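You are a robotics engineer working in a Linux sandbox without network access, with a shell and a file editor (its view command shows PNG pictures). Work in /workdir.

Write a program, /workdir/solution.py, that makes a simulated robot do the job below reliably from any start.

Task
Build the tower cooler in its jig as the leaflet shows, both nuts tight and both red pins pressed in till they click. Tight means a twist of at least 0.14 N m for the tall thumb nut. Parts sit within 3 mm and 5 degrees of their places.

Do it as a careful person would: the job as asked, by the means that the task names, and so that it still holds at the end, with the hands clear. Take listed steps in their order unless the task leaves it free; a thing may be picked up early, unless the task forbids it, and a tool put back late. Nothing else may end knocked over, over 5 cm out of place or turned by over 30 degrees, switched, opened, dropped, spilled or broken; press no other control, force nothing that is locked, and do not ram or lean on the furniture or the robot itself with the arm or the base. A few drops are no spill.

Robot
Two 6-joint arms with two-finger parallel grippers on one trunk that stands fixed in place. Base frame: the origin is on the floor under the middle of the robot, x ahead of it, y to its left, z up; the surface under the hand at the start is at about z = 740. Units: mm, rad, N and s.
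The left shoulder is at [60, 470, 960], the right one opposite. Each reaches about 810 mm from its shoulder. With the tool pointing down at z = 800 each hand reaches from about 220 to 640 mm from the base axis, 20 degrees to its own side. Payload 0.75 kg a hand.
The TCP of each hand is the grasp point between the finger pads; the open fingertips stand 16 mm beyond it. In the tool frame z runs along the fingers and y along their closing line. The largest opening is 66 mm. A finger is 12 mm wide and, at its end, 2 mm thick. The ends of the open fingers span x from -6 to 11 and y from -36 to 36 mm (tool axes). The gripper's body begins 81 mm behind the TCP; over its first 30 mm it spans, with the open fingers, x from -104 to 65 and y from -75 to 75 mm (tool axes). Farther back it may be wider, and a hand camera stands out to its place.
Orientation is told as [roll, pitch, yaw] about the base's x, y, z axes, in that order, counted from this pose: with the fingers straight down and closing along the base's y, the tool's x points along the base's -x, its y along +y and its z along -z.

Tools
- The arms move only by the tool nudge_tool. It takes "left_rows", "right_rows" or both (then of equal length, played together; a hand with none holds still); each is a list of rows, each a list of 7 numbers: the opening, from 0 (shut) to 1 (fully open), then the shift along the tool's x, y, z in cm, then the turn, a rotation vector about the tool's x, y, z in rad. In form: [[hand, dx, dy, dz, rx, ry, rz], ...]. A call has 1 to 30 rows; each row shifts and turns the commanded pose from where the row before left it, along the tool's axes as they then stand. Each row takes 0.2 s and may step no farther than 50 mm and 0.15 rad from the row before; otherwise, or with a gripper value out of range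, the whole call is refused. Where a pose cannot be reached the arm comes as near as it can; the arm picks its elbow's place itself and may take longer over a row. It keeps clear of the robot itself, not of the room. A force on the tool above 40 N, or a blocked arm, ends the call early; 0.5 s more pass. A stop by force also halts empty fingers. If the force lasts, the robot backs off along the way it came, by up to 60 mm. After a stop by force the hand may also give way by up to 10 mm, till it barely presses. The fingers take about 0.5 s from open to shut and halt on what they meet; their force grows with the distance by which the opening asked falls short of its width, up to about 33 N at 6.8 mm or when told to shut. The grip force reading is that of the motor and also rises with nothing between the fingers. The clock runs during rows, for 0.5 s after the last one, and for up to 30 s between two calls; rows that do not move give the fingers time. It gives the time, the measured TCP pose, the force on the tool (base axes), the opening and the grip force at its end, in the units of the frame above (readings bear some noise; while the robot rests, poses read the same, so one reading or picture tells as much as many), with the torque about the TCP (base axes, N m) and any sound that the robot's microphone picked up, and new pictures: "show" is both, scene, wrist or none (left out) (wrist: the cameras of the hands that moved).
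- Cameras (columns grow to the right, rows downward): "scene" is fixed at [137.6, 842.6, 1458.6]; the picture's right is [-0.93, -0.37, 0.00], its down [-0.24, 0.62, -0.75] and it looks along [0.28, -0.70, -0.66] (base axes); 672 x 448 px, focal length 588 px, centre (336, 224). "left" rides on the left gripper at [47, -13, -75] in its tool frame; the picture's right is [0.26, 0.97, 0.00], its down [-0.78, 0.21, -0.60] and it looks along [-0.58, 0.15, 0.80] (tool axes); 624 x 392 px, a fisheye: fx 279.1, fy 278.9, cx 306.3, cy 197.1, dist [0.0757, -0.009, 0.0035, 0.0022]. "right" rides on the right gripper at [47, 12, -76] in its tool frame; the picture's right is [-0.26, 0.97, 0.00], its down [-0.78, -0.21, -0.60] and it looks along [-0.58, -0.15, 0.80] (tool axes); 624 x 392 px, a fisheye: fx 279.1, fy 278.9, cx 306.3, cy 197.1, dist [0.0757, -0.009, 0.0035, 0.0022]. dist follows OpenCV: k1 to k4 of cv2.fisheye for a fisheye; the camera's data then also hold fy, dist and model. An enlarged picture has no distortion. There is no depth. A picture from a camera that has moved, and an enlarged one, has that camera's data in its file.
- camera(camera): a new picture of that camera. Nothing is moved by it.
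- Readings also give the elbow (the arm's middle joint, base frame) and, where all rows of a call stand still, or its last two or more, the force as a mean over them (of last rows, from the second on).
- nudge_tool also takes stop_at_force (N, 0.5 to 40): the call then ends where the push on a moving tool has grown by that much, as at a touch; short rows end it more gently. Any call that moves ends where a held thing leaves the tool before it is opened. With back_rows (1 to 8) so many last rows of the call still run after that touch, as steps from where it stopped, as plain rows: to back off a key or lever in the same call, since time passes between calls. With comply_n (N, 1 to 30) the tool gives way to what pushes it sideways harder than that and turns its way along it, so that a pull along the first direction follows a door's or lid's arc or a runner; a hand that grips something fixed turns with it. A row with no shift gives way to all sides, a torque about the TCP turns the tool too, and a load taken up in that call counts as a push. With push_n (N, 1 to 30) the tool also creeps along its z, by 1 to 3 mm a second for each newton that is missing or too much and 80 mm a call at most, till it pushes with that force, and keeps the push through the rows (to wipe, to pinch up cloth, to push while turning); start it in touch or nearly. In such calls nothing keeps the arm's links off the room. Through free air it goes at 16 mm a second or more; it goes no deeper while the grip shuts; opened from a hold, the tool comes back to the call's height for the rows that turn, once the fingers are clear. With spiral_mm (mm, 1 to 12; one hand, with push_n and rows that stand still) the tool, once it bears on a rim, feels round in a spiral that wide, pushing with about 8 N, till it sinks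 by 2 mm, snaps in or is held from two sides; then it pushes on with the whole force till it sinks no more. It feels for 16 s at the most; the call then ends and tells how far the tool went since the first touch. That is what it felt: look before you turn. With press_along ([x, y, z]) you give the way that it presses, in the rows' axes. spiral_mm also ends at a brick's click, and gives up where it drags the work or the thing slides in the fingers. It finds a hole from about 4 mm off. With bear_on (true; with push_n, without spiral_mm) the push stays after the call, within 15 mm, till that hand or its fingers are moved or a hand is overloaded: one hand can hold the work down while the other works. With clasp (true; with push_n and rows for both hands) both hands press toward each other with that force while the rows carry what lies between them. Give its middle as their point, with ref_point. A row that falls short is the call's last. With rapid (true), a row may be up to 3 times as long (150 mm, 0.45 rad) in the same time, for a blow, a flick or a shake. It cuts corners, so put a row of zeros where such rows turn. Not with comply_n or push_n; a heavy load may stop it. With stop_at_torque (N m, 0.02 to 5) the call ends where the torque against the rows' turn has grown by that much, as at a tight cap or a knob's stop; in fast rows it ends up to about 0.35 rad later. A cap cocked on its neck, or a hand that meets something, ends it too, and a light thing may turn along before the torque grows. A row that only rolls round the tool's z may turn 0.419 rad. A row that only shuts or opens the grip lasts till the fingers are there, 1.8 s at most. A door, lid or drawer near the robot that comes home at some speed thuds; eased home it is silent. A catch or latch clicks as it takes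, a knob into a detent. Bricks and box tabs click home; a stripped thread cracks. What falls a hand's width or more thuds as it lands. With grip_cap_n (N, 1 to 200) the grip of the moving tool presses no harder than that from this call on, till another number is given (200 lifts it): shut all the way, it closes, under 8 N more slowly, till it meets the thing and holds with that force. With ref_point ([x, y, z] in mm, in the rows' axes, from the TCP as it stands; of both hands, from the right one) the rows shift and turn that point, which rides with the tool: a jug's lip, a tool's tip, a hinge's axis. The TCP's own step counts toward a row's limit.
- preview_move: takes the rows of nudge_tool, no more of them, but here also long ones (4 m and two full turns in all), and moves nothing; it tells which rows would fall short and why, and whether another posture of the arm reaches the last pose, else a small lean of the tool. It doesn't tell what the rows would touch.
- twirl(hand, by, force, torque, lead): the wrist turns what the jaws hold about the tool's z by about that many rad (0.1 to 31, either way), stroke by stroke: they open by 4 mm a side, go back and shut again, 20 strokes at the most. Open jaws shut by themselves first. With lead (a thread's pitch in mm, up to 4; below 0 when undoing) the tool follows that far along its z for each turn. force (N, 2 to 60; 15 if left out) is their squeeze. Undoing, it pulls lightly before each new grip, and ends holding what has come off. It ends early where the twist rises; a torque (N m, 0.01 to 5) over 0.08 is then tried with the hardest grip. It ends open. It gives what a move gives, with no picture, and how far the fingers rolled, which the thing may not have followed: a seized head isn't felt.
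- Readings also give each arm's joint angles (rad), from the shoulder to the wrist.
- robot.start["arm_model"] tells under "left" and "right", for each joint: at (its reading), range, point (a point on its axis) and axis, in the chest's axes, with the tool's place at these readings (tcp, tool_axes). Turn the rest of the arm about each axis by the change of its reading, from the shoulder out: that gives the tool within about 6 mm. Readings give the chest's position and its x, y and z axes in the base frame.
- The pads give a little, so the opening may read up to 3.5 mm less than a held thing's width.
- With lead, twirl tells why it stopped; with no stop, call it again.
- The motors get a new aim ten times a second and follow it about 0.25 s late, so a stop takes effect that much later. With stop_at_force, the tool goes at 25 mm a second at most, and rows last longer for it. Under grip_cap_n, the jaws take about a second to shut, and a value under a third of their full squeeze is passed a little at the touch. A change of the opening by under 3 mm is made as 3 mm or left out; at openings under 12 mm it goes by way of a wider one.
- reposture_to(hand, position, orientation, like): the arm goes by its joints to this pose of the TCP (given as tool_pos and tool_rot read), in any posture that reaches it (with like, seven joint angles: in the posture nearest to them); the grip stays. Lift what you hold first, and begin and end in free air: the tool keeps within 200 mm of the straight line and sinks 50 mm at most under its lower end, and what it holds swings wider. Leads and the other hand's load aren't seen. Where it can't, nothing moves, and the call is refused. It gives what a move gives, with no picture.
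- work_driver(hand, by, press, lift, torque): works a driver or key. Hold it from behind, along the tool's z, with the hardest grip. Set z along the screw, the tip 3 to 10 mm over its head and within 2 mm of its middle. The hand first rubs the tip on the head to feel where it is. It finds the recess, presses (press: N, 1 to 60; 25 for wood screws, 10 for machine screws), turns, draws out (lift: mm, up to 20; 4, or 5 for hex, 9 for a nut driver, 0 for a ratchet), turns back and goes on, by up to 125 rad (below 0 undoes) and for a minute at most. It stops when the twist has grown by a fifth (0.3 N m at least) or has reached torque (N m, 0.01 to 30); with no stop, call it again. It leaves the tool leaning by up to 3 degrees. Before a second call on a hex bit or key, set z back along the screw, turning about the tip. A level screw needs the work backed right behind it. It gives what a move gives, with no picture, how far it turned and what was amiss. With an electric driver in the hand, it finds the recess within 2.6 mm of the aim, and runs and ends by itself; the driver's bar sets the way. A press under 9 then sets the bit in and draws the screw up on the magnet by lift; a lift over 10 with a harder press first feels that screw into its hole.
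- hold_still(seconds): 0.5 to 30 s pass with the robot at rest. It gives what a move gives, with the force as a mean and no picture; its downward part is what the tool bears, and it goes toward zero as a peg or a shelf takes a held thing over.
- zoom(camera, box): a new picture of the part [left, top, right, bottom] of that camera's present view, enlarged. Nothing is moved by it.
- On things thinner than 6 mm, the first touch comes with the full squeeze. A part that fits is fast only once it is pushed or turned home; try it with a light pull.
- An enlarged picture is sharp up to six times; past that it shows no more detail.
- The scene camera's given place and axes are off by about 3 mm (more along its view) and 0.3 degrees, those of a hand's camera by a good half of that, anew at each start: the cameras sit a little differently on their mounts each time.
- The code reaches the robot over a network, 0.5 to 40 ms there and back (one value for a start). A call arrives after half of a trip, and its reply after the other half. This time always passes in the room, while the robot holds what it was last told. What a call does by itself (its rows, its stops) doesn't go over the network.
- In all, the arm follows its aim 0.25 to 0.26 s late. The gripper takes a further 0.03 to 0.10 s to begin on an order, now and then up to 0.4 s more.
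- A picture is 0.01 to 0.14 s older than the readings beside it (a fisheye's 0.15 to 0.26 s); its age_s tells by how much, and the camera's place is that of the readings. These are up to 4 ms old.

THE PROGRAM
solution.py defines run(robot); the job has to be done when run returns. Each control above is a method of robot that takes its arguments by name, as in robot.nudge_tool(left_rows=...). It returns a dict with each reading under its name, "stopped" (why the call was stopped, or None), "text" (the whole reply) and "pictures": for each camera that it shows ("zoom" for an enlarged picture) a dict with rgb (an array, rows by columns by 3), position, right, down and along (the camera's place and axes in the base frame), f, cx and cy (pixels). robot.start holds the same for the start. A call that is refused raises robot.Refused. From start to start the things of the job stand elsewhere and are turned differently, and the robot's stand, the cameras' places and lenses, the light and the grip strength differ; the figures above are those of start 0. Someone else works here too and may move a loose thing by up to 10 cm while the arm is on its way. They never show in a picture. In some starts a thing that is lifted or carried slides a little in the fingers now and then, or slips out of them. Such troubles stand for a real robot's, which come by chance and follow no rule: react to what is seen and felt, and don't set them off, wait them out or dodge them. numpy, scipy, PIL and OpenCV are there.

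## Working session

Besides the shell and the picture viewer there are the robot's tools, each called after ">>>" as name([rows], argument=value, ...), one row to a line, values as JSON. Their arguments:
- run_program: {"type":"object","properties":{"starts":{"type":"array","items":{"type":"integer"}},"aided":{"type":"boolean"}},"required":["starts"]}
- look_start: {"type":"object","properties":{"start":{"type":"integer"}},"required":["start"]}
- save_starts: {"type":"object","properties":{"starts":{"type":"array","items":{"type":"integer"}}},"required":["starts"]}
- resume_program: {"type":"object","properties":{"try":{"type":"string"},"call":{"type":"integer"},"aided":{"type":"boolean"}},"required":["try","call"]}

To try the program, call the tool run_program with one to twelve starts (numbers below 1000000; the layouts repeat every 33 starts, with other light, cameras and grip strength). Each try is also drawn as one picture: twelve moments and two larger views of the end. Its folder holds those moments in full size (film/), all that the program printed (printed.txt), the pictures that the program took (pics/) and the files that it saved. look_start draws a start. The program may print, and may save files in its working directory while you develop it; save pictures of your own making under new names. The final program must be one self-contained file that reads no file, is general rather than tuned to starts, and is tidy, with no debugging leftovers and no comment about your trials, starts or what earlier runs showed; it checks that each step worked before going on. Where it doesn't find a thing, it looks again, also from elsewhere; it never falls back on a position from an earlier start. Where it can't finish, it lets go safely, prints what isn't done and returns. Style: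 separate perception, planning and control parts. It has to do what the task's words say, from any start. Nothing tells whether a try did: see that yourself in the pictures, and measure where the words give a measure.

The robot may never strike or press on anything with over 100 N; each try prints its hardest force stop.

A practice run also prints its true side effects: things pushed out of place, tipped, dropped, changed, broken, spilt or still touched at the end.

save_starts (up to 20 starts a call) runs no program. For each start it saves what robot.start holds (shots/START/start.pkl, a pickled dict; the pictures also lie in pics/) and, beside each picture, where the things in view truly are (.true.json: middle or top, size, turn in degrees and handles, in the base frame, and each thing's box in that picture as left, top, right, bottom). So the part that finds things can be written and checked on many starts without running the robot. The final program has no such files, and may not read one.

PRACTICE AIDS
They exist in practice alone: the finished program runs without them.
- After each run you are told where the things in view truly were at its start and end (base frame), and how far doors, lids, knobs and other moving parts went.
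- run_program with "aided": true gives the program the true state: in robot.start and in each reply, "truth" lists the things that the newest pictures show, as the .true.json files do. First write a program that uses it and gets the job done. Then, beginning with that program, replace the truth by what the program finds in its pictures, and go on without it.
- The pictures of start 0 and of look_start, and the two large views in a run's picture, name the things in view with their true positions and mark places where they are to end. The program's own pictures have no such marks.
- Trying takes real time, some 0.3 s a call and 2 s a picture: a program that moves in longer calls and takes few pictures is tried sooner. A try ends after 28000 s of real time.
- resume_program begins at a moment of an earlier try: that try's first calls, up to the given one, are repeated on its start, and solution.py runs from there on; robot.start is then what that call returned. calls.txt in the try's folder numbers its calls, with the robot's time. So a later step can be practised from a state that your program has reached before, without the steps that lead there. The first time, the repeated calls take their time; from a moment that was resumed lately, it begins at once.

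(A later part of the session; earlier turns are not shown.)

>>> run_program(starts=[115,105,100,102,99,133,135,137,138,142,145,148])

```text
start 115: the program ran to its end; ended at 1144 s after 686 calls; force stops 0; side effects: none; picture: runs/036_start115/film.png
truly, at the start (base frame, mm): grooved base middle [377.0, -148.0, 755.0], turned -25.0 degrees; u-shaped heat pipe middle [543.0, -200.0, 799.0], turned -90.0 degrees; u-shaped heat pipe middle [581.0, -200.0, 799.0], turned -90.0 degrees; u-shaped heat pipe middle [617.0, -200.0, 799.0], turned -90.0 degrees; clamp bridge middle [406.0, 19.0, 758.0], turned -3.0 degrees; copper fin pack middle [596.0, 316.0, 744.0], turned 86.0 degrees; copper fin pack middle [341.0, 206.0, 744.0], turned -164.0 degrees; aluminium fin pack middle [342.0, 52.0, 744.0], turned 96.0 degrees; aluminium fin pack middle [620.0, 120.0, 744.0], turned 105.0 degrees; aluminium fin pack middle [699.0, 381.0, 744.0], turned 161.0 degrees; aluminium fin pack middle [528.0, 192.0, 744.0], turned -94.0 degrees; aluminium fin pack middle [443.0, 192.0, 744.0], turned 74.0 degrees; top cover middle [407.0, 360.0, 748.0], turned -179.0 degrees; clip-on fan middle [459.0, -280.0, 781.0], turned 115.0 degrees; clip-on fan middle [475.0, -376.0, 781.0], turned -47.0 degrees; tall thumb nut middle [361.0, -511.0, 751.0], turned -17.0 degrees
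truly, at the end (base frame, mm): grooved base middle [510.0, 0.0, 763.0], turned -90.0 degrees; u-shaped heat pipe middle [526.0, 0.0, 811.0], turned -90.0 degrees; u-shaped heat pipe middle [494.0, 0.0, 811.0], turned -90.0 degrees; u-shaped heat pipe middle [509.0, 0.0, 811.0], turned -90.0 degrees; clamp bridge middle [510.0, 0.0, 770.0], turned -90.0 degrees; copper fin pack middle [596.0, 316.0, 744.0], turned 86.0 degrees; copper fin pack middle [341.0, 206.0, 744.0], turned -164.0 degrees; aluminium fin pack middle [342.0, 52.0, 744.0], turned 96.0 degrees; aluminium fin pack middle [620.0, 120.0, 744.0], turned 105.0 degrees; aluminium fin pack middle [699.0, 381.0, 744.0], turned 161.0 degrees; aluminium fin pack middle [528.0, 192.0, 744.0], turned -94.0 degrees; aluminium fin pack middle [443.0, 192.0, 744.0], turned 74.0 degrees; top cover middle [407.0, 360.0, 748.0], turned -179.0 degrees; clip-on fan middle [459.0, -280.0, 781.0], turned 115.0 degrees; clip-on fan middle [475.0, -376.0, 781.0], turned -47.0 degrees; tall thumb nut middle [454.0, 0.0, 784.0], turned 140.0 degrees
the nut is tight, with a twist of 0.23 N m
the nut has not become tight; trying again
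the thumb nut is not where it was; trying again
the thumb nut seems to be out of reach; trying again
the thumb nut seems to be out of reach; trying again
the thumb nut seems to be out of reach; trying again
the thumb nut seems to be out of reach; trying again
the thumb nut seems to be out of reach; trying again
the thumb nut seems to be out of reach; trying again
the thumb nut seems to be out of reach; trying again
the thumb nut seems to be out of reach; trying again
Stuck('the thumb nut seems to be out of reach') at step 6

start 105: the program ran to its end; ended at 1269 s after 952 calls; force stops 0; side effects: none; picture: runs/036_start105/film.png
truly, at the start (base frame, mm): grooved base middle [311.0, 44.0, 755.0], turned 101.0 degrees; u-shaped heat pipe middle [493.0, -200.0, 799.0], turned -90.0 degrees; u-shaped heat pipe middle [531.0, -200.0, 799.0], turned -90.0 degrees; u-shaped heat pipe middle [567.0, -200.0, 799.0], turned -90.0 degrees; clamp bridge middle [348.0, -139.0, 758.0], turned -108.0 degrees; copper fin pack middle [485.0, 370.0, 744.0], turned -53.0 degrees; copper fin pack middle [273.0, 144.0, 744.0], turned 32.0 degrees; aluminium fin pack middle [275.0, 360.0, 744.0], turned -30.0 degrees; aluminium fin pack middle [424.0, 143.0, 744.0], turned -84.0 degrees; aluminium fin pack middle [381.0, 337.0, 744.0], turned -75.0 degrees; aluminium fin pack middle [534.0, 225.0, 744.0], turned 86.0 degrees; aluminium fin pack middle [593.0, 427.0, 744.0], turned 73.0 degrees; top cover middle [545.0, 83.0, 748.0], turned -19.0 degrees; clip-on fan middle [583.0, -376.0, 781.0], turned 70.0 degrees; clip-on fan middle [457.0, -504.0, 781.0], turned -144.0 degrees; tall thumb nut middle [406.0, -372.0, 751.0], turned 110.0 degrees
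truly, at the end (base frame, mm): grooved base middle [460.0, 0.0, 763.0], turned 90.0 degrees; u-shaped heat pipe middle [444.0, 0.0, 811.0], turned -90.0 degrees; u-shaped heat pipe middle [460.0, 0.0, 811.0], turned -90.0 degrees; u-shaped heat pipe middle [476.0, 0.0, 811.0], turned -90.0 degrees; clamp bridge middle [460.0, 0.0, 770.0], turned -91.0 degrees; copper fin pack middle [461.0, 0.0, 792.0], turned 90.0 degrees; copper fin pack middle [461.0, 0.0, 801.0], turned 90.0 degrees; aluminium fin pack middle [460.0, 0.0, 809.0], turned 90.0 degrees; aluminium fin pack middle [460.0, 0.0, 844.0], turned -90.0 degrees; aluminium fin pack middle [460.0, 0.0, 818.0], turned 90.0 degrees; aluminium fin pack middle [460.0, 0.0, 835.0], turned 90.0 degrees; aluminium fin pack middle [460.0, 0.0, 826.0], turned -90.0 degrees; top cover middle [460.0, 0.0, 856.0], turned -90.0 degrees; clip-on fan middle [436.0, -1.0, 837.0], turned -90.0 degrees; clip-on fan middle [485.0, -1.0, 837.0], turned 90.0 degrees; tall thumb nut middle [404.0, 0.0, 784.0], turned -136.0 degrees
the nut is tight, with a twist of 0.25 N m
the nut is tight, with a twist of 0.26 N m
the copper pack is not where it was; trying again
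the pin has clicked
the pin has clicked

start 100: the program ran to its end; ended at 1774 s after 1425 calls; force stops 0; side effects: none; picture: runs/036_start100/film.png
truly, at the start (base frame, mm): grooved base middle [289.0, -195.0, 755.0], turned -3.0 degrees; u-shaped heat pipe middle [493.0, -300.0, 799.0], turned -90.0 degrees; u-shaped heat pipe middle [531.0, -300.0, 799.0], turned -90.0 degrees; u-shaped heat pipe middle [567.0, -300.0, 799.0], turned -90.0 degrees; clamp bridge middle [315.0, -365.0, 758.0], turned 145.0 degrees; copper fin pack middle [438.0, 250.0, 744.0], turned -63.0 degrees; copper fin pack middle [349.0, 41.0, 744.0], turned 127.0 degrees; aluminium fin pack middle [321.0, 248.0, 744.0], turned 11.0 degrees; aluminium fin pack middle [650.0, 198.0, 744.0], turned 143.0 degrees; aluminium fin pack middle [583.0, 29.0, 744.0], turned 38.0 degrees; aluminium fin pack middle [480.0, 78.0, 744.0], turned 78.0 degrees; aluminium fin pack middle [617.0, -99.0, 744.0], turned 99.0 degrees; top cover middle [593.0, 351.0, 748.0], turned -63.0 degrees; clip-on fan middle [466.0, -579.0, 781.0], turned 67.0 degrees; clip-on fan middle [695.0, -503.0, 781.0], turned -107.0 degrees; tall thumb nut middle [403.0, -221.0, 751.0], turned -96.0 degrees
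truly, at the end (base frame, mm): grooved base middle [460.0, -100.0, 763.0], turned -90.0 degrees; u-shaped heat pipe middle [459.0, -100.0, 811.0], turned 90.0 degrees; u-shaped heat pipe middle [475.0, -100.0, 811.0], turned -90.0 degrees; clamp bridge middle [460.0, -101.0, 770.0], turned 90.0 degrees; copper fin pack middle [459.0, -100.0, 801.0], turned -90.0 degrees; copper fin pack middle [460.0, -100.0, 792.0], turned 91.0 degrees; aluminium fin pack middle [459.0, -100.0, 818.0], turned 90.0 degrees; aluminium fin pack middle [316.0, 4.0, 744.0], turned 45.0 degrees; aluminium fin pack middle [459.0, -100.0, 809.0], turned 90.0 degrees; aluminium fin pack middle [459.0, -100.0, 827.0], turned 90.0 degrees; aluminium fin pack middle [575.0, -138.0, 744.0], turned 98.0 degrees; top cover middle [459.0, -100.0, 839.0], turned -90.0 degrees; clip-on fan middle [466.0, -579.0, 781.0], turned 67.0 degrees; clip-on fan middle [695.0, -503.0, 781.0], turned -107.0 degrees; tall thumb nut middle [516.0, -101.0, 784.0], turned -83.0 degrees; tall thumb nut middle [404.0, -100.0, 784.0], turned -141.0 degrees
the thumb nut would not go into its seat; trying again
the nut is tight, with a twist of 0.22 N m
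the nut is tight, with a twist of 0.25 N m
the aluminium pack would not go into its seat; trying again
the aluminium pack would not go into its seat; trying again
the aluminium pack would not go into its seat; trying again
the aluminium pack would not go into its seat; trying again
the aluminium pack would not go into its seat; trying again
the aluminium pack would not go into its seat; trying again
the aluminium pack would not go into its seat; trying again
the aluminium pack would not go into its seat; trying again
the aluminium pack would not go into its seat; trying again
the aluminium pack would not go into its seat; trying again
Stuck('the aluminium pack would not go into its seat') at step 13

start 102: the program ran to its end; ended at 1155 s after 865 calls; force stops 0; side effects: none; picture: runs/036_start102/film.png
truly, at the start (base frame, mm): grooved base middle [270.0, -287.0, 755.0], turned -169.0 degrees; u-shaped heat pipe middle [443.0, -100.0, 799.0], turned -90.0 degrees; u-shaped heat pipe middle [481.0, -100.0, 799.0], turned -90.0 degrees; u-shaped heat pipe middle [517.0, -100.0, 799.0], turned -90.0 degrees; clamp bridge middle [285.0, -149.0, 758.0], turned -76.0 degrees; copper fin pack middle [440.0, 494.0, 744.0], turned -79.0 degrees; copper fin pack middle [245.0, 302.0, 744.0], turned -105.0 degrees; aluminium fin pack middle [304.0, 423.0, 744.0], turned -85.0 degrees; aluminium fin pack middle [412.0, 344.0, 744.0], turned -125.0 degrees; aluminium fin pack middle [531.0, 493.0, 744.0], turned -62.0 degrees; aluminium fin pack middle [483.0, 235.0, 744.0], turned -1.0 degrees; aluminium fin pack middle [263.0, 177.0, 744.0], turned 118.0 degrees; top cover middle [650.0, 309.0, 748.0], turned -166.0 degrees; clip-on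 fan middle [570.0, -187.0, 781.0], turned -29.0 degrees; clip-on fan middle [251.0, 36.0, 781.0], turned -76.0 degrees; tall thumb nut middle [312.0, 40.0, 751.0], turned -119.0 degrees
truly, at the end (base frame, mm): grooved base middle [410.0, 100.0, 763.0], turned 90.0 degrees; u-shaped heat pipe middle [426.0, 100.0, 811.0], turned -90.0 degrees; u-shaped heat pipe middle [410.0, 100.0, 811.0], turned -90.0 degrees; u-shaped heat pipe middle [394.0, 100.0, 811.0], turned -90.0 degrees; clamp bridge middle [410.0, 100.0, 770.0], turned -90.0 degrees; copper fin pack middle [410.0, 100.0, 792.0], turned 90.0 degrees; copper fin pack middle [410.0, 100.0, 801.0], turned -90.0 degrees; aluminium fin pack middle [409.0, 101.0, 844.0], turned -90.0 degrees; aluminium fin pack middle [410.0, 100.0, 809.0], turned 90.0 degrees; aluminium fin pack middle [410.0, 100.0, 826.0], turned 90.0 degrees; aluminium fin pack middle [410.0, 100.0, 818.0], turned -90.0 degrees; aluminium fin pack middle [410.0, 100.0, 835.0], turned 90.0 degrees; top cover middle [410.0, 101.0, 856.0], turned -90.0 degrees; clip-on fan middle [385.0, 100.0, 837.0], turned -90.0 degrees; clip-on fan middle [434.0, 100.0, 837.0], turned 90.0 degrees; tall thumb nut middle [354.0, 101.0, 784.0], turned 170.0 degrees
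the nut is tight, with a twist of 0.32 N m
the nut is tight, with a twist of 0.28 N m
the cover is not where it was; trying again
the pin has clicked
the pin has clicked

start 99: the program ran to its end; ended at 1209 s after 908 calls; force stops 0; side effects: none; picture: runs/036_start99/film.png
truly, at the start (base frame, mm): grooved base middle [383.0, -172.0, 755.0], turned -176.0 degrees; u-shaped heat pipe middle [493.0, -150.0, 799.0], turned -90.0 degrees; u-shaped heat pipe middle [531.0, -150.0, 799.0], turned -90.0 degrees; u-shaped heat pipe middle [567.0, -150.0, 799.0], turned -90.0 degrees; clamp bridge middle [261.0, -152.0, 758.0], turned -10.0 degrees; copper fin pack middle [566.0, 206.0, 744.0], turned 126.0 degrees; copper fin pack middle [259.0, 125.0, 744.0], turned 76.0 degrees; aluminium fin pack middle [462.0, 443.0, 744.0], turned -86.0 degrees; aluminium fin pack middle [363.0, 168.0, 744.0], turned -95.0 degrees; aluminium fin pack middle [299.0, 341.0, 744.0], turned -177.0 degrees; aluminium fin pack middle [425.0, 283.0, 744.0], turned 57.0 degrees; aluminium fin pack middle [712.0, 322.0, 744.0], turned 103.0 degrees; top cover middle [553.0, 376.0, 748.0], turned -88.0 degrees; clip-on fan middle [383.0, -408.0, 781.0], turned -33.0 degrees; clip-on fan middle [571.0, -43.0, 781.0], turned 170.0 degrees; tall thumb nut middle [406.0, -51.0, 751.0], turned -26.0 degrees
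truly, at the end (base frame, mm): grooved base middle [460.0, 50.0, 763.0], turned -90.0 degrees; u-shaped heat pipe middle [475.0, 50.0, 811.0], turned -90.0 degrees; u-shaped heat pipe middle [443.0, 50.0, 811.0], turned -90.0 degrees; u-shaped heat pipe middle [459.0, 50.0, 811.0], turned -90.0 degrees; clamp bridge middle [460.0, 51.0, 770.0], turned -90.0 degrees; copper fin pack middle [459.0, 50.0, 792.0], turned 90.0 degrees; copper fin pack middle [459.0, 50.0, 801.0], turned 90.0 degrees; aluminium fin pack middle [459.0, 49.0, 835.0], turned 90.0 degrees; aluminium fin pack middle [459.0, 50.0, 809.0], turned 90.0 degrees; aluminium fin pack middle [459.0, 49.0, 818.0], turned -90.0 degrees; aluminium fin pack middle [459.0, 49.0, 826.0], turned 90.0 degrees; aluminium fin pack middle [459.0, 49.0, 844.0], turned 90.0 degrees; top cover middle [458.0, 49.0, 856.0], turned 90.0 degrees; clip-on fan middle [483.0, 50.0, 837.0], turned 90.0 degrees; clip-on fan middle [434.0, 49.0, 837.0], turned -90.0 degrees; tall thumb nut middle [404.0, 51.0, 784.0], turned -173.0 degrees
the nut is tight, with a twist of 0.23 N m
the thumb nut slipped out of the left hand; trying again
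the nut is tight, with a twist of 0.19 N m
the pin has clicked
the pin has clicked

start 133: the program ran to its end; ended at 1174 s after 906 calls; force stops 0; side effects: none; picture: runs/036_start133/film.png
truly, at the start (base frame, mm): grooved base middle [289.0, -195.0, 755.0], turned -3.0 degrees; u-shaped heat pipe middle [493.0, -300.0, 799.0], turned -90.0 degrees; u-shaped heat pipe middle [531.0, -300.0, 799.0], turned -90.0 degrees; u-shaped heat pipe middle [567.0, -300.0, 799.0], turned -90.0 degrees; clamp bridge middle [315.0, -365.0, 758.0], turned 145.0 degrees; copper fin pack middle [438.0, 250.0, 744.0], turned -63.0 degrees; copper fin pack middle [349.0, 41.0, 744.0], turned 127.0 degrees; aluminium fin pack middle [321.0, 248.0, 744.0], turned 11.0 degrees; aluminium fin pack middle [650.0, 197.0, 744.0], turned 143.0 degrees; aluminium fin pack middle [583.0, 29.0, 744.0], turned 38.0 degrees; aluminium fin pack middle [480.0, 78.0, 744.0], turned 78.0 degrees; aluminium fin pack middle [617.0, -100.0, 744.0], turned 99.0 degrees; top cover middle [593.0, 351.0, 748.0], turned -63.0 degrees; clip-on fan middle [466.0, -579.0, 781.0], turned 67.0 degrees; clip-on fan middle [695.0, -503.0, 781.0], turned -107.0 degrees; tall thumb nut middle [403.0, -221.0, 751.0], turned -96.0 degrees
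truly, at the end (base frame, mm): grooved base middle [460.0, -100.0, 763.0], turned -90.0 degrees; u-shaped heat pipe middle [444.0, -100.0, 811.0], turned 90.0 degrees; u-shaped heat pipe middle [460.0, -100.0, 811.0], turned 90.0 degrees; u-shaped heat pipe middle [476.0, -100.0, 811.0], turned 90.0 degrees; clamp bridge middle [460.0, -100.0, 770.0], turned 90.0 degrees; copper fin pack middle [460.0, -100.0, 801.0], turned -90.0 degrees; copper fin pack middle [460.0, -100.0, 792.0], turned 90.0 degrees; aluminium fin pack middle [460.0, -100.0, 826.0], turned 90.0 degrees; aluminium fin pack middle [459.0, -100.0, 844.0], turned 91.0 degrees; aluminium fin pack middle [460.0, -100.0, 809.0], turned 90.0 degrees; aluminium fin pack middle [459.0, -100.0, 835.0], turned 90.0 degrees; aluminium fin pack middle [460.0, -100.0, 818.0], turned 90.0 degrees; top cover middle [459.0, -100.0, 856.0], turned -89.0 degrees; clip-on fan middle [484.0, -100.0, 837.0], turned 91.0 degrees; clip-on fan middle [435.0, -101.0, 837.0], turned -90.0 degrees; tall thumb nut middle [516.0, -100.0, 784.0], turned -120.0 degrees
the nut is tight, with a twist of 0.27 N m
the thumb nut is not where it was; trying again
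the nut is tight, with a twist of 0.30 N m
the pin has clicked
the pin has clicked

start 135: the program ran to its end; ended at 1245 s after 934 calls; force stops 0; side effects: none; picture: runs/036_start135/film.png
truly, at the start (base frame, mm): grooved base middle [270.0, -287.0, 755.0], turned -169.0 degrees; u-shaped heat pipe middle [443.0, -100.0, 799.0], turned -90.0 degrees; u-shaped heat pipe middle [481.0, -100.0, 799.0], turned -90.0 degrees; u-shaped heat pipe middle [517.0, -100.0, 799.0], turned -90.0 degrees; clamp bridge middle [285.0, -149.0, 758.0], turned -76.0 degrees; copper fin pack middle [440.0, 494.0, 744.0], turned -79.0 degrees; copper fin pack middle [245.0, 302.0, 744.0], turned -105.0 degrees; aluminium fin pack middle [304.0, 423.0, 744.0], turned -85.0 degrees; aluminium fin pack middle [412.0, 344.0, 744.0], turned -125.0 degrees; aluminium fin pack middle [531.0, 493.0, 744.0], turned -62.0 degrees; aluminium fin pack middle [483.0, 235.0, 744.0], turned -1.0 degrees; aluminium fin pack middle [263.0, 177.0, 744.0], turned 118.0 degrees; top cover middle [650.0, 309.0, 748.0], turned -166.0 degrees; clip-on fan middle [570.0, -187.0, 781.0], turned -29.0 degrees; clip-on fan middle [251.0, 36.0, 781.0], turned -76.0 degrees; tall thumb nut middle [312.0, 40.0, 751.0], turned -119.0 degrees
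truly, at the end (base frame, mm): grooved base middle [410.0, 100.0, 763.0], turned -90.0 degrees; u-shaped heat pipe middle [426.0, 100.0, 811.0], turned -90.0 degrees; u-shaped heat pipe middle [410.0, 100.0, 811.0], turned -90.0 degrees; u-shaped heat pipe middle [394.0, 100.0, 811.0], turned -90.0 degrees; clamp bridge middle [410.0, 100.0, 770.0], turned -91.0 degrees; copper fin pack middle [410.0, 100.0, 792.0], turned -90.0 degrees; copper fin pack middle [410.0, 100.0, 801.0], turned 90.0 degrees; aluminium fin pack middle [410.0, 100.0, 844.0], turned 90.0 degrees; aluminium fin pack middle [410.0, 100.0, 818.0], turned 90.0 degrees; aluminium fin pack middle [409.0, 100.0, 826.0], turned 90.0 degrees; aluminium fin pack middle [409.0, 100.0, 809.0], turned -90.0 degrees; aluminium fin pack middle [410.0, 100.0, 835.0], turned -90.0 degrees; top cover middle [409.0, 100.0, 856.0], turned 90.0 degrees; clip-on fan middle [385.0, 100.0, 837.0], turned -90.0 degrees; clip-on fan middle [434.0, 100.0, 837.0], turned 90.0 degrees; tall thumb nut middle [354.0, 100.0, 784.0], turned -159.0 degrees
the nut is tight, with a twist of 0.25 N m
the thumb nut is not where it was; trying again
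the nut is tight, with a twist of 0.25 N m
the pin has clicked
the pin has clicked

start 137: the program ran to its end; ended at 1388 s after 1070 calls; force stops 0; side effects: none; picture: runs/036_start137/film.png
truly, at the start (base frame, mm): grooved base middle [349.0, -86.0, 755.0], turned 50.0 degrees; u-shaped heat pipe middle [493.0, -200.0, 799.0], turned -90.0 degrees; u-shaped heat pipe middle [531.0, -200.0, 799.0], turned -90.0 degrees; u-shaped heat pipe middle [567.0, -200.0, 799.0], turned -90.0 degrees; clamp bridge middle [312.0, -321.0, 758.0], turned 6.0 degrees; copper fin pack middle [598.0, 189.0, 744.0], turned 24.0 degrees; copper fin pack middle [480.0, 232.0, 744.0], turned -128.0 degrees; aluminium fin pack middle [335.0, 430.0, 744.0], turned 130.0 degrees; aluminium fin pack middle [321.0, 63.0, 744.0], turned -88.0 degrees; aluminium fin pack middle [483.0, 366.0, 744.0], turned -55.0 degrees; aluminium fin pack middle [670.0, 343.0, 744.0], turned -61.0 degrees; aluminium fin pack middle [614.0, -21.0, 744.0], turned 138.0 degrees; top cover middle [425.0, 132.0, 748.0], turned 171.0 degrees; clip-on fan middle [487.0, -115.0, 781.0], turned -112.0 degrees; clip-on fan middle [606.0, -384.0, 781.0], turned 136.0 degrees; tall thumb nut middle [504.0, -521.0, 751.0], turned -137.0 degrees
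truly, at the end (base frame, mm): grooved base middle [460.0, 0.0, 763.0], turned 90.0 degrees; u-shaped heat pipe middle [444.0, 0.0, 811.0], turned 90.0 degrees; u-shaped heat pipe middle [460.0, 0.0, 811.0], turned -90.0 degrees; u-shaped heat pipe middle [476.0, 0.0, 811.0], turned -90.0 degrees; clamp bridge middle [460.0, 0.0, 770.0], turned -91.0 degrees; copper fin pack middle [460.0, 1.0, 801.0], turned -90.0 degrees; copper fin pack middle [460.0, 1.0, 792.0], turned -90.0 degrees; aluminium fin pack middle [460.0, 1.0, 818.0], turned -90.0 degrees; aluminium fin pack middle [460.0, 1.0, 809.0], turned -90.0 degrees; aluminium fin pack middle [460.0, 1.0, 835.0], turned 90.0 degrees; aluminium fin pack middle [460.0, 1.0, 844.0], turned -90.0 degrees; aluminium fin pack middle [460.0, 1.0, 826.0], turned 90.0 degrees; top cover middle [460.0, 1.0, 856.0], turned 90.0 degrees; clip-on fan middle [436.0, 1.0, 837.0], turned -90.0 degrees; clip-on fan middle [484.0, 0.0, 837.0], turned 90.0 degrees; tall thumb nut middle [404.0, 0.0, 784.0], turned 139.0 degrees
the nut is tight, with a twist of 0.22 N m
the nut is tight, with a twist of 0.20 N m
the aluminium pack slipped out of the left hand; trying again
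the pin has clicked
the pin has clicked

start 138: the program ran to its end; ended at 1374 s after 1010 calls; force stops 0; side effects: none; picture: runs/036_start138/film.png
truly, at the start (base frame, mm): grooved base middle [311.0, 44.0, 755.0], turned 101.0 degrees; u-shaped heat pipe middle [493.0, -200.0, 799.0], turned -90.0 degrees; u-shaped heat pipe middle [531.0, -200.0, 799.0], turned -90.0 degrees; u-shaped heat pipe middle [567.0, -200.0, 799.0], turned -90.0 degrees; clamp bridge middle [348.0, -139.0, 758.0], turned -108.0 degrees; copper fin pack middle [485.0, 370.0, 744.0], turned -53.0 degrees; copper fin pack middle [273.0, 144.0, 744.0], turned 32.0 degrees; aluminium fin pack middle [275.0, 360.0, 744.0], turned -30.0 degrees; aluminium fin pack middle [424.0, 143.0, 744.0], turned -84.0 degrees; aluminium fin pack middle [381.0, 337.0, 744.0], turned -75.0 degrees; aluminium fin pack middle [534.0, 225.0, 744.0], turned 86.0 degrees; aluminium fin pack middle [593.0, 427.0, 744.0], turned 73.0 degrees; top cover middle [545.0, 83.0, 748.0], turned -19.0 degrees; clip-on fan middle [583.0, -376.0, 781.0], turned 70.0 degrees; clip-on fan middle [457.0, -504.0, 781.0], turned -144.0 degrees; tall thumb nut middle [406.0, -372.0, 751.0], turned 110.0 degrees
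truly, at the end (base frame, mm): grooved base middle [460.0, 0.0, 763.0], turned 90.0 degrees; u-shaped heat pipe middle [444.0, 0.0, 811.0], turned -90.0 degrees; u-shaped heat pipe middle [460.0, 0.0, 811.0], turned -90.0 degrees; u-shaped heat pipe middle [476.0, 0.0, 811.0], turned -90.0 degrees; clamp bridge middle [460.0, 0.0, 770.0], turned -91.0 degrees; copper fin pack middle [460.0, 0.0, 792.0], turned 90.0 degrees; copper fin pack middle [460.0, 1.0, 801.0], turned 90.0 degrees; aluminium fin pack middle [460.0, 1.0, 809.0], turned 90.0 degrees; aluminium fin pack middle [460.0, 0.0, 844.0], turned -90.0 degrees; aluminium fin pack middle [460.0, 0.0, 818.0], turned 90.0 degrees; aluminium fin pack middle [460.0, 0.0, 835.0], turned 90.0 degrees; aluminium fin pack middle [460.0, 0.0, 826.0], turned -90.0 degrees; top cover middle [460.0, 1.0, 856.0], turned -90.0 degrees; clip-on fan middle [436.0, 0.0, 837.0], turned -90.0 degrees; clip-on fan middle [485.0, 1.0, 837.0], turned 90.0 degrees; tall thumb nut middle [404.0, 1.0, 784.0], turned -129.0 degrees
the nut is tight, with a twist of 0.23 N m
the nut is tight, with a twist of 0.21 N m
the red pin lies otherwise than it seemed; trying again
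the pin has clicked
the pin has clicked

start 142: the program ran to its end; ended at 1431 s after 1054 calls; force stops 0; side effects: none; picture: runs/036_start142/film.png
truly, at the start (base frame, mm): grooved base middle [335.0, -121.0, 755.0], turned -169.0 degrees; u-shaped heat pipe middle [493.0, -200.0, 799.0], turned -90.0 degrees; u-shaped heat pipe middle [531.0, -200.0, 799.0], turned -90.0 degrees; u-shaped heat pipe middle [567.0, -200.0, 799.0], turned -90.0 degrees; clamp bridge middle [413.0, -287.0, 758.0], turned 165.0 degrees; copper fin pack middle [563.0, 140.0, 744.0], turned 96.0 degrees; copper fin pack middle [303.0, 220.0, 744.0], turned -179.0 degrees; aluminium fin pack middle [346.0, 418.0, 744.0], turned 177.0 degrees; aluminium fin pack middle [319.0, 98.0, 744.0], turned 129.0 degrees; aluminium fin pack middle [484.0, 336.0, 744.0], turned -63.0 degrees; aluminium fin pack middle [557.0, -94.0, 744.0], turned -169.0 degrees; aluminium fin pack middle [436.0, 173.0, 744.0], turned 148.0 degrees; top cover middle [616.0, 384.0, 748.0], turned 77.0 degrees; clip-on fan middle [317.0, -481.0, 781.0], turned 70.0 degrees; clip-on fan middle [625.0, -303.0, 781.0], turned -37.0 degrees; tall thumb nut middle [319.0, -225.0, 751.0], turned -25.0 degrees
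truly, at the end (base frame, mm): grooved base middle [460.0, 0.0, 763.0], turned 90.0 degrees; u-shaped heat pipe middle [444.0, 0.0, 811.0], turned -90.0 degrees; u-shaped heat pipe middle [460.0, 0.0, 811.0], turned -90.0 degrees; u-shaped heat pipe middle [476.0, 0.0, 811.0], turned -90.0 degrees; clamp bridge middle [460.0, 0.0, 770.0], turned 90.0 degrees; copper fin pack middle [460.0, 1.0, 801.0], turned 90.0 degrees; copper fin pack middle [460.0, 1.0, 792.0], turned -90.0 degrees; aluminium fin pack middle [460.0, 1.0, 809.0], turned -90.0 degrees; aluminium fin pack middle [460.0, 1.0, 818.0], turned -90.0 degrees; aluminium fin pack middle [460.0, 1.0, 826.0], turned 90.0 degrees; aluminium fin pack middle [461.0, 1.0, 844.0], turned -90.0 degrees; aluminium fin pack middle [460.0, 1.0, 835.0], turned 90.0 degrees; top cover middle [461.0, 1.0, 856.0], turned -90.0 degrees; clip-on fan middle [436.0, 1.0, 837.0], turned -90.0 degrees; clip-on fan middle [485.0, 1.0, 837.0], turned 90.0 degrees; tall thumb nut middle [516.0, -1.0, 784.0], turned -112.0 degrees
the nut is tight, with a twist of 0.27 N m
the nut is tight, with a twist of 0.26 N m
the pin has clicked
the red pin lies otherwise than it seemed; trying again
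the pin has clicked

start 145: the program ran to its end; ended at 1384 s after 1069 calls; force stops 1, the hardest at 52 N; side effects: none; picture: runs/036_start145/film.png
truly, at the start (base frame, mm): grooved base middle [325.0, -121.0, 755.0], turned 33.0 degrees; u-shaped heat pipe middle [493.0, -200.0, 799.0], turned -90.0 degrees; u-shaped heat pipe middle [531.0, -200.0, 799.0], turned -90.0 degrees; u-shaped heat pipe middle [567.0, -200.0, 799.0], turned -90.0 degrees; clamp bridge middle [693.0, -408.0, 758.0], turned 103.0 degrees; copper fin pack middle [464.0, 341.0, 744.0], turned -85.0 degrees; copper fin pack middle [278.0, 66.0, 744.0], turned 75.0 degrees; aluminium fin pack middle [282.0, 354.0, 744.0], turned 126.0 degrees; aluminium fin pack middle [377.0, 157.0, 744.0], turned -111.0 degrees; aluminium fin pack middle [379.0, 357.0, 744.0], turned -92.0 degrees; aluminium fin pack middle [576.0, -77.0, 744.0], turned -115.0 degrees; aluminium fin pack middle [499.0, 144.0, 744.0], turned -95.0 degrees; top cover middle [609.0, 278.0, 748.0], turned 15.0 degrees; clip-on fan middle [332.0, -331.0, 781.0], turned -119.0 degrees; clip-on fan middle [445.0, -219.0, 781.0], turned -73.0 degrees; tall thumb nut middle [241.0, -304.0, 751.0], turned 19.0 degrees
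truly, at the end (base frame, mm): grooved base middle [460.0, 0.0, 763.0], turned 90.0 degrees; u-shaped heat pipe middle [444.0, 0.0, 811.0], turned -90.0 degrees; u-shaped heat pipe middle [460.0, 0.0, 811.0], turned -90.0 degrees; u-shaped heat pipe middle [476.0, 0.0, 811.0], turned -90.0 degrees; clamp bridge middle [460.0, 1.0, 770.0], turned -90.0 degrees; copper fin pack middle [461.0, 0.0, 792.0], turned 90.0 degrees; copper fin pack middle [461.0, 0.0, 801.0], turned 90.0 degrees; aluminium fin pack middle [461.0, 0.0, 809.0], turned -90.0 degrees; aluminium fin pack middle [460.0, 0.0, 818.0], turned 90.0 degrees; aluminium fin pack middle [461.0, 0.0, 835.0], turned 90.0 degrees; aluminium fin pack middle [461.0, 0.0, 844.0], turned -90.0 degrees; aluminium fin pack middle [461.0, 0.0, 826.0], turned -90.0 degrees; top cover middle [461.0, 0.0, 856.0], turned -90.0 degrees; clip-on fan middle [437.0, 1.0, 837.0], turned -90.0 degrees; clip-on fan middle [485.0, 0.0, 837.0], turned 90.0 degrees; tall thumb nut middle [516.0, 0.0, 784.0], turned 48.0 degrees
the left arm was stopped: stopped in row 12 (left hand): the force on the tool passed its limit at 52 N (the readings are from after the stop); the commanded pose is now the measured one; trying again
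the nut is tight, with a twist of 0.21 N m
the nut is tight, with a twist of 0.21 N m
the pin has clicked
the pin has clicked

start 148: the program ran to its end; ended at 1253 s after 961 calls; force stops 0; side effects: none; picture: runs/036_start148/film.png
truly, at the start (base frame, mm): grooved base middle [377.0, -148.0, 755.0], turned -25.0 degrees; u-shaped heat pipe middle [543.0, -200.0, 799.0], turned -90.0 degrees; u-shaped heat pipe middle [581.0, -200.0, 799.0], turned -90.0 degrees; u-shaped heat pipe middle [617.0, -200.0, 799.0], turned -90.0 degrees; clamp bridge middle [406.0, 19.0, 758.0], turned -3.0 degrees; copper fin pack middle [596.0, 316.0, 744.0], turned 86.0 degrees; copper fin pack middle [341.0, 206.0, 744.0], turned -164.0 degrees; aluminium fin pack middle [342.0, 52.0, 744.0], turned 96.0 degrees; aluminium fin pack middle [620.0, 120.0, 744.0], turned 105.0 degrees; aluminium fin pack middle [699.0, 381.0, 744.0], turned 161.0 degrees; aluminium fin pack middle [528.0, 192.0, 744.0], turned -94.0 degrees; aluminium fin pack middle [443.0, 191.0, 744.0], turned 74.0 degrees; top cover middle [407.0, 360.0, 748.0], turned -179.0 degrees; clip-on fan middle [459.0, -280.0, 781.0], turned 115.0 degrees; clip-on fan middle [475.0, -376.0, 781.0], turned -47.0 degrees; tall thumb nut middle [361.0, -511.0, 751.0], turned -17.0 degrees
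truly, at the end (base frame, mm): grooved base middle [510.0, 0.0, 763.0], turned -90.0 degrees; u-shaped heat pipe middle [527.0, 0.0, 811.0], turned -90.0 degrees; u-shaped heat pipe middle [495.0, 0.0, 811.0], turned -90.0 degrees; u-shaped heat pipe middle [511.0, 0.0, 811.0], turned -90.0 degrees; clamp bridge middle [510.0, 0.0, 770.0], turned -89.0 degrees; copper fin pack middle [511.0, 0.0, 801.0], turned 90.0 degrees; copper fin pack middle [511.0, 0.0, 792.0], turned -90.0 degrees; aluminium fin pack middle [511.0, 1.0, 835.0], turned 90.0 degrees; aluminium fin pack middle [511.0, 0.0, 844.0], turned 90.0 degrees; aluminium fin pack middle [511.0, 1.0, 826.0], turned 90.0 degrees; aluminium fin pack middle [511.0, 1.0, 818.0], turned -90.0 degrees; aluminium fin pack middle [510.0, 1.0, 809.0], turned -90.0 degrees; top cover middle [512.0, 1.0, 856.0], turned -90.0 degrees; clip-on fan middle [535.0, 1.0, 837.0], turned 90.0 degrees; clip-on fan middle [487.0, 0.0, 837.0], turned -90.0 degrees; tall thumb nut middle [454.0, 0.0, 784.0], turned -123.0 degrees
the thumb nut slipped out of the right hand; trying again
the nut is tight, with a twist of 0.21 N m
the nut is tight, with a twist of 0.22 N m
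the pin has clicked
the pin has clicked
```

```bash
cd /workdir; grep -n "twists\|TROUBLE\|snap\|DRAG\|MOVE\|thud\|screw\|stroke\|nut height\|CHECKP" runs/036_start115/log.txt | cut -c1-220 | tail -50
```

```text
28:[37 58] CHECKPOINT 0 call 37 cpu 16 wall 126
29:[37 58] MOVE base [ 380.57 -144.18  755.  ] right direct 9.7 lean 28.0 28.0
75:[70 102] CHECKPOINT 1 call 70 cpu 20 wall 193
76:[70 102] MOVE heat pipe [ 545.19 -196.64  798.56] right direct 2.5 lean 35.0 35.0
118:[101 130] CHECKPOINT 2 call 101 cpu 22 wall 230
119:[101 130] MOVE heat pipe [ 619.06 -195.59  798.59] right direct 1.6 lean 28.0 28.0
157:[130 155] CHECKPOINT 3 call 130 cpu 23 wall 267
158:[130 155] MOVE heat pipe [ 582.63 -195.36  798.51] right direct 1.5 lean 28.0 28.0
201:[162 183] CHECKPOINT 4 call 162 cpu 25 wall 309
208:[165 183] MOVE bridge [407.49  21.51 757.86] left direct 2.5 lean 28.0 28.0
244:[193 219] CHECKPOINT 5 call 193 cpu 30 wall 381
245:[193 219] MOVE thumb nut [ 366.99 -509.09  751.01] right direct 8.2 lean 29.0 65.0
290:[225 264] stroke 25.5 580 2 22.46373560390196
291:[226 270] screw left 165.0 9.104980777492274
376:[308 421] twists 0.48 0.03 [0.16 0.25 0.23]
379:[311 426] nut height -0.27472791787974415
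380:[312 426] CHECKPOINT 6 call 312 cpu 35 wall 792
381:[312 426] MOVE thumb nut [ 671.35 -339.11  751.01] right relay 21.3 [ 386.53 -136.53  751.  ] lean 16.0 95.0
396:[331 484] MOVE thumb nut [ 376.16 -123.91  751.  ] right relay 20.4 [390. -85. 740.] lean 40.0 50.0
410:[348 512] MOVE thumb nut [390.66 -83.66 756.3 ] left direct 17.5 lean 31.0 31.0
448:[376 546] stroke 31 597 -0.5 3.0655896816813883
449:[376 546] screw left 25.0 26.132882286802168
501:[428 620] twists 5.29 0.15 [0.11]
552:[479 685] twists 4.28 0.15 []
601:[528 747] twists 3.28 0.15 [0.11]
615:[542 760] twists 3.28 0.15 [0.11 0.11]
630:[557 774] twists 3.28 0.15 [0.11 0.11 0.11]
649:[576 793] twists 3.28 0.15 [0.11 0.11 0.11 0.11]
650:[577 794] TROUBLE Mishap('the nut has not become tight') 
661:[590 822] TROUBLE Misplaced('the thumb nut is not where it was') 
663:[596 836] DRAG thumb nut [691.65 -96.74 751.01] right [-67.61 -18.12   0.  ] 44.0
676:[611 867] DRAG thumb nut [688.34 -94.53 750.99] right [-90.   0.   0.] 48.0
689:[625 895] DRAG thumb nut [ 687.6  -100.95  749.99] right [-100.    0.    0.] 44.0
703:[640 933] DRAG thumb nut [682.69 -92.45 750.  ] right [-67.61  18.12   0.  ] 44.0
717:[655 966] TROUBLE Misplaced('the thumb nut seems to be out of reach') 
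719:[659 989] TROUBLE Misplaced('the thumb nut seems to be out of reach') 
721:[663 1014] TROUBLE Misplaced('the thumb nut seems to be out of reach') 
723:[667 1036] TROUBLE Misplaced('the thumb nut seems to be out of reach') 
725:[671 1054] TROUBLE Misplaced('the thumb nut seems to be out of reach') 
727:[675 1079] TROUBLE Misplaced('the thumb nut seems to be out of reach') 
729:[679 1101] TROUBLE Misplaced('the thumb nut seems to be out of reach') 
731:[683 1122] TROUBLE Misplaced('the thumb nut seems to be out of reach') 
```

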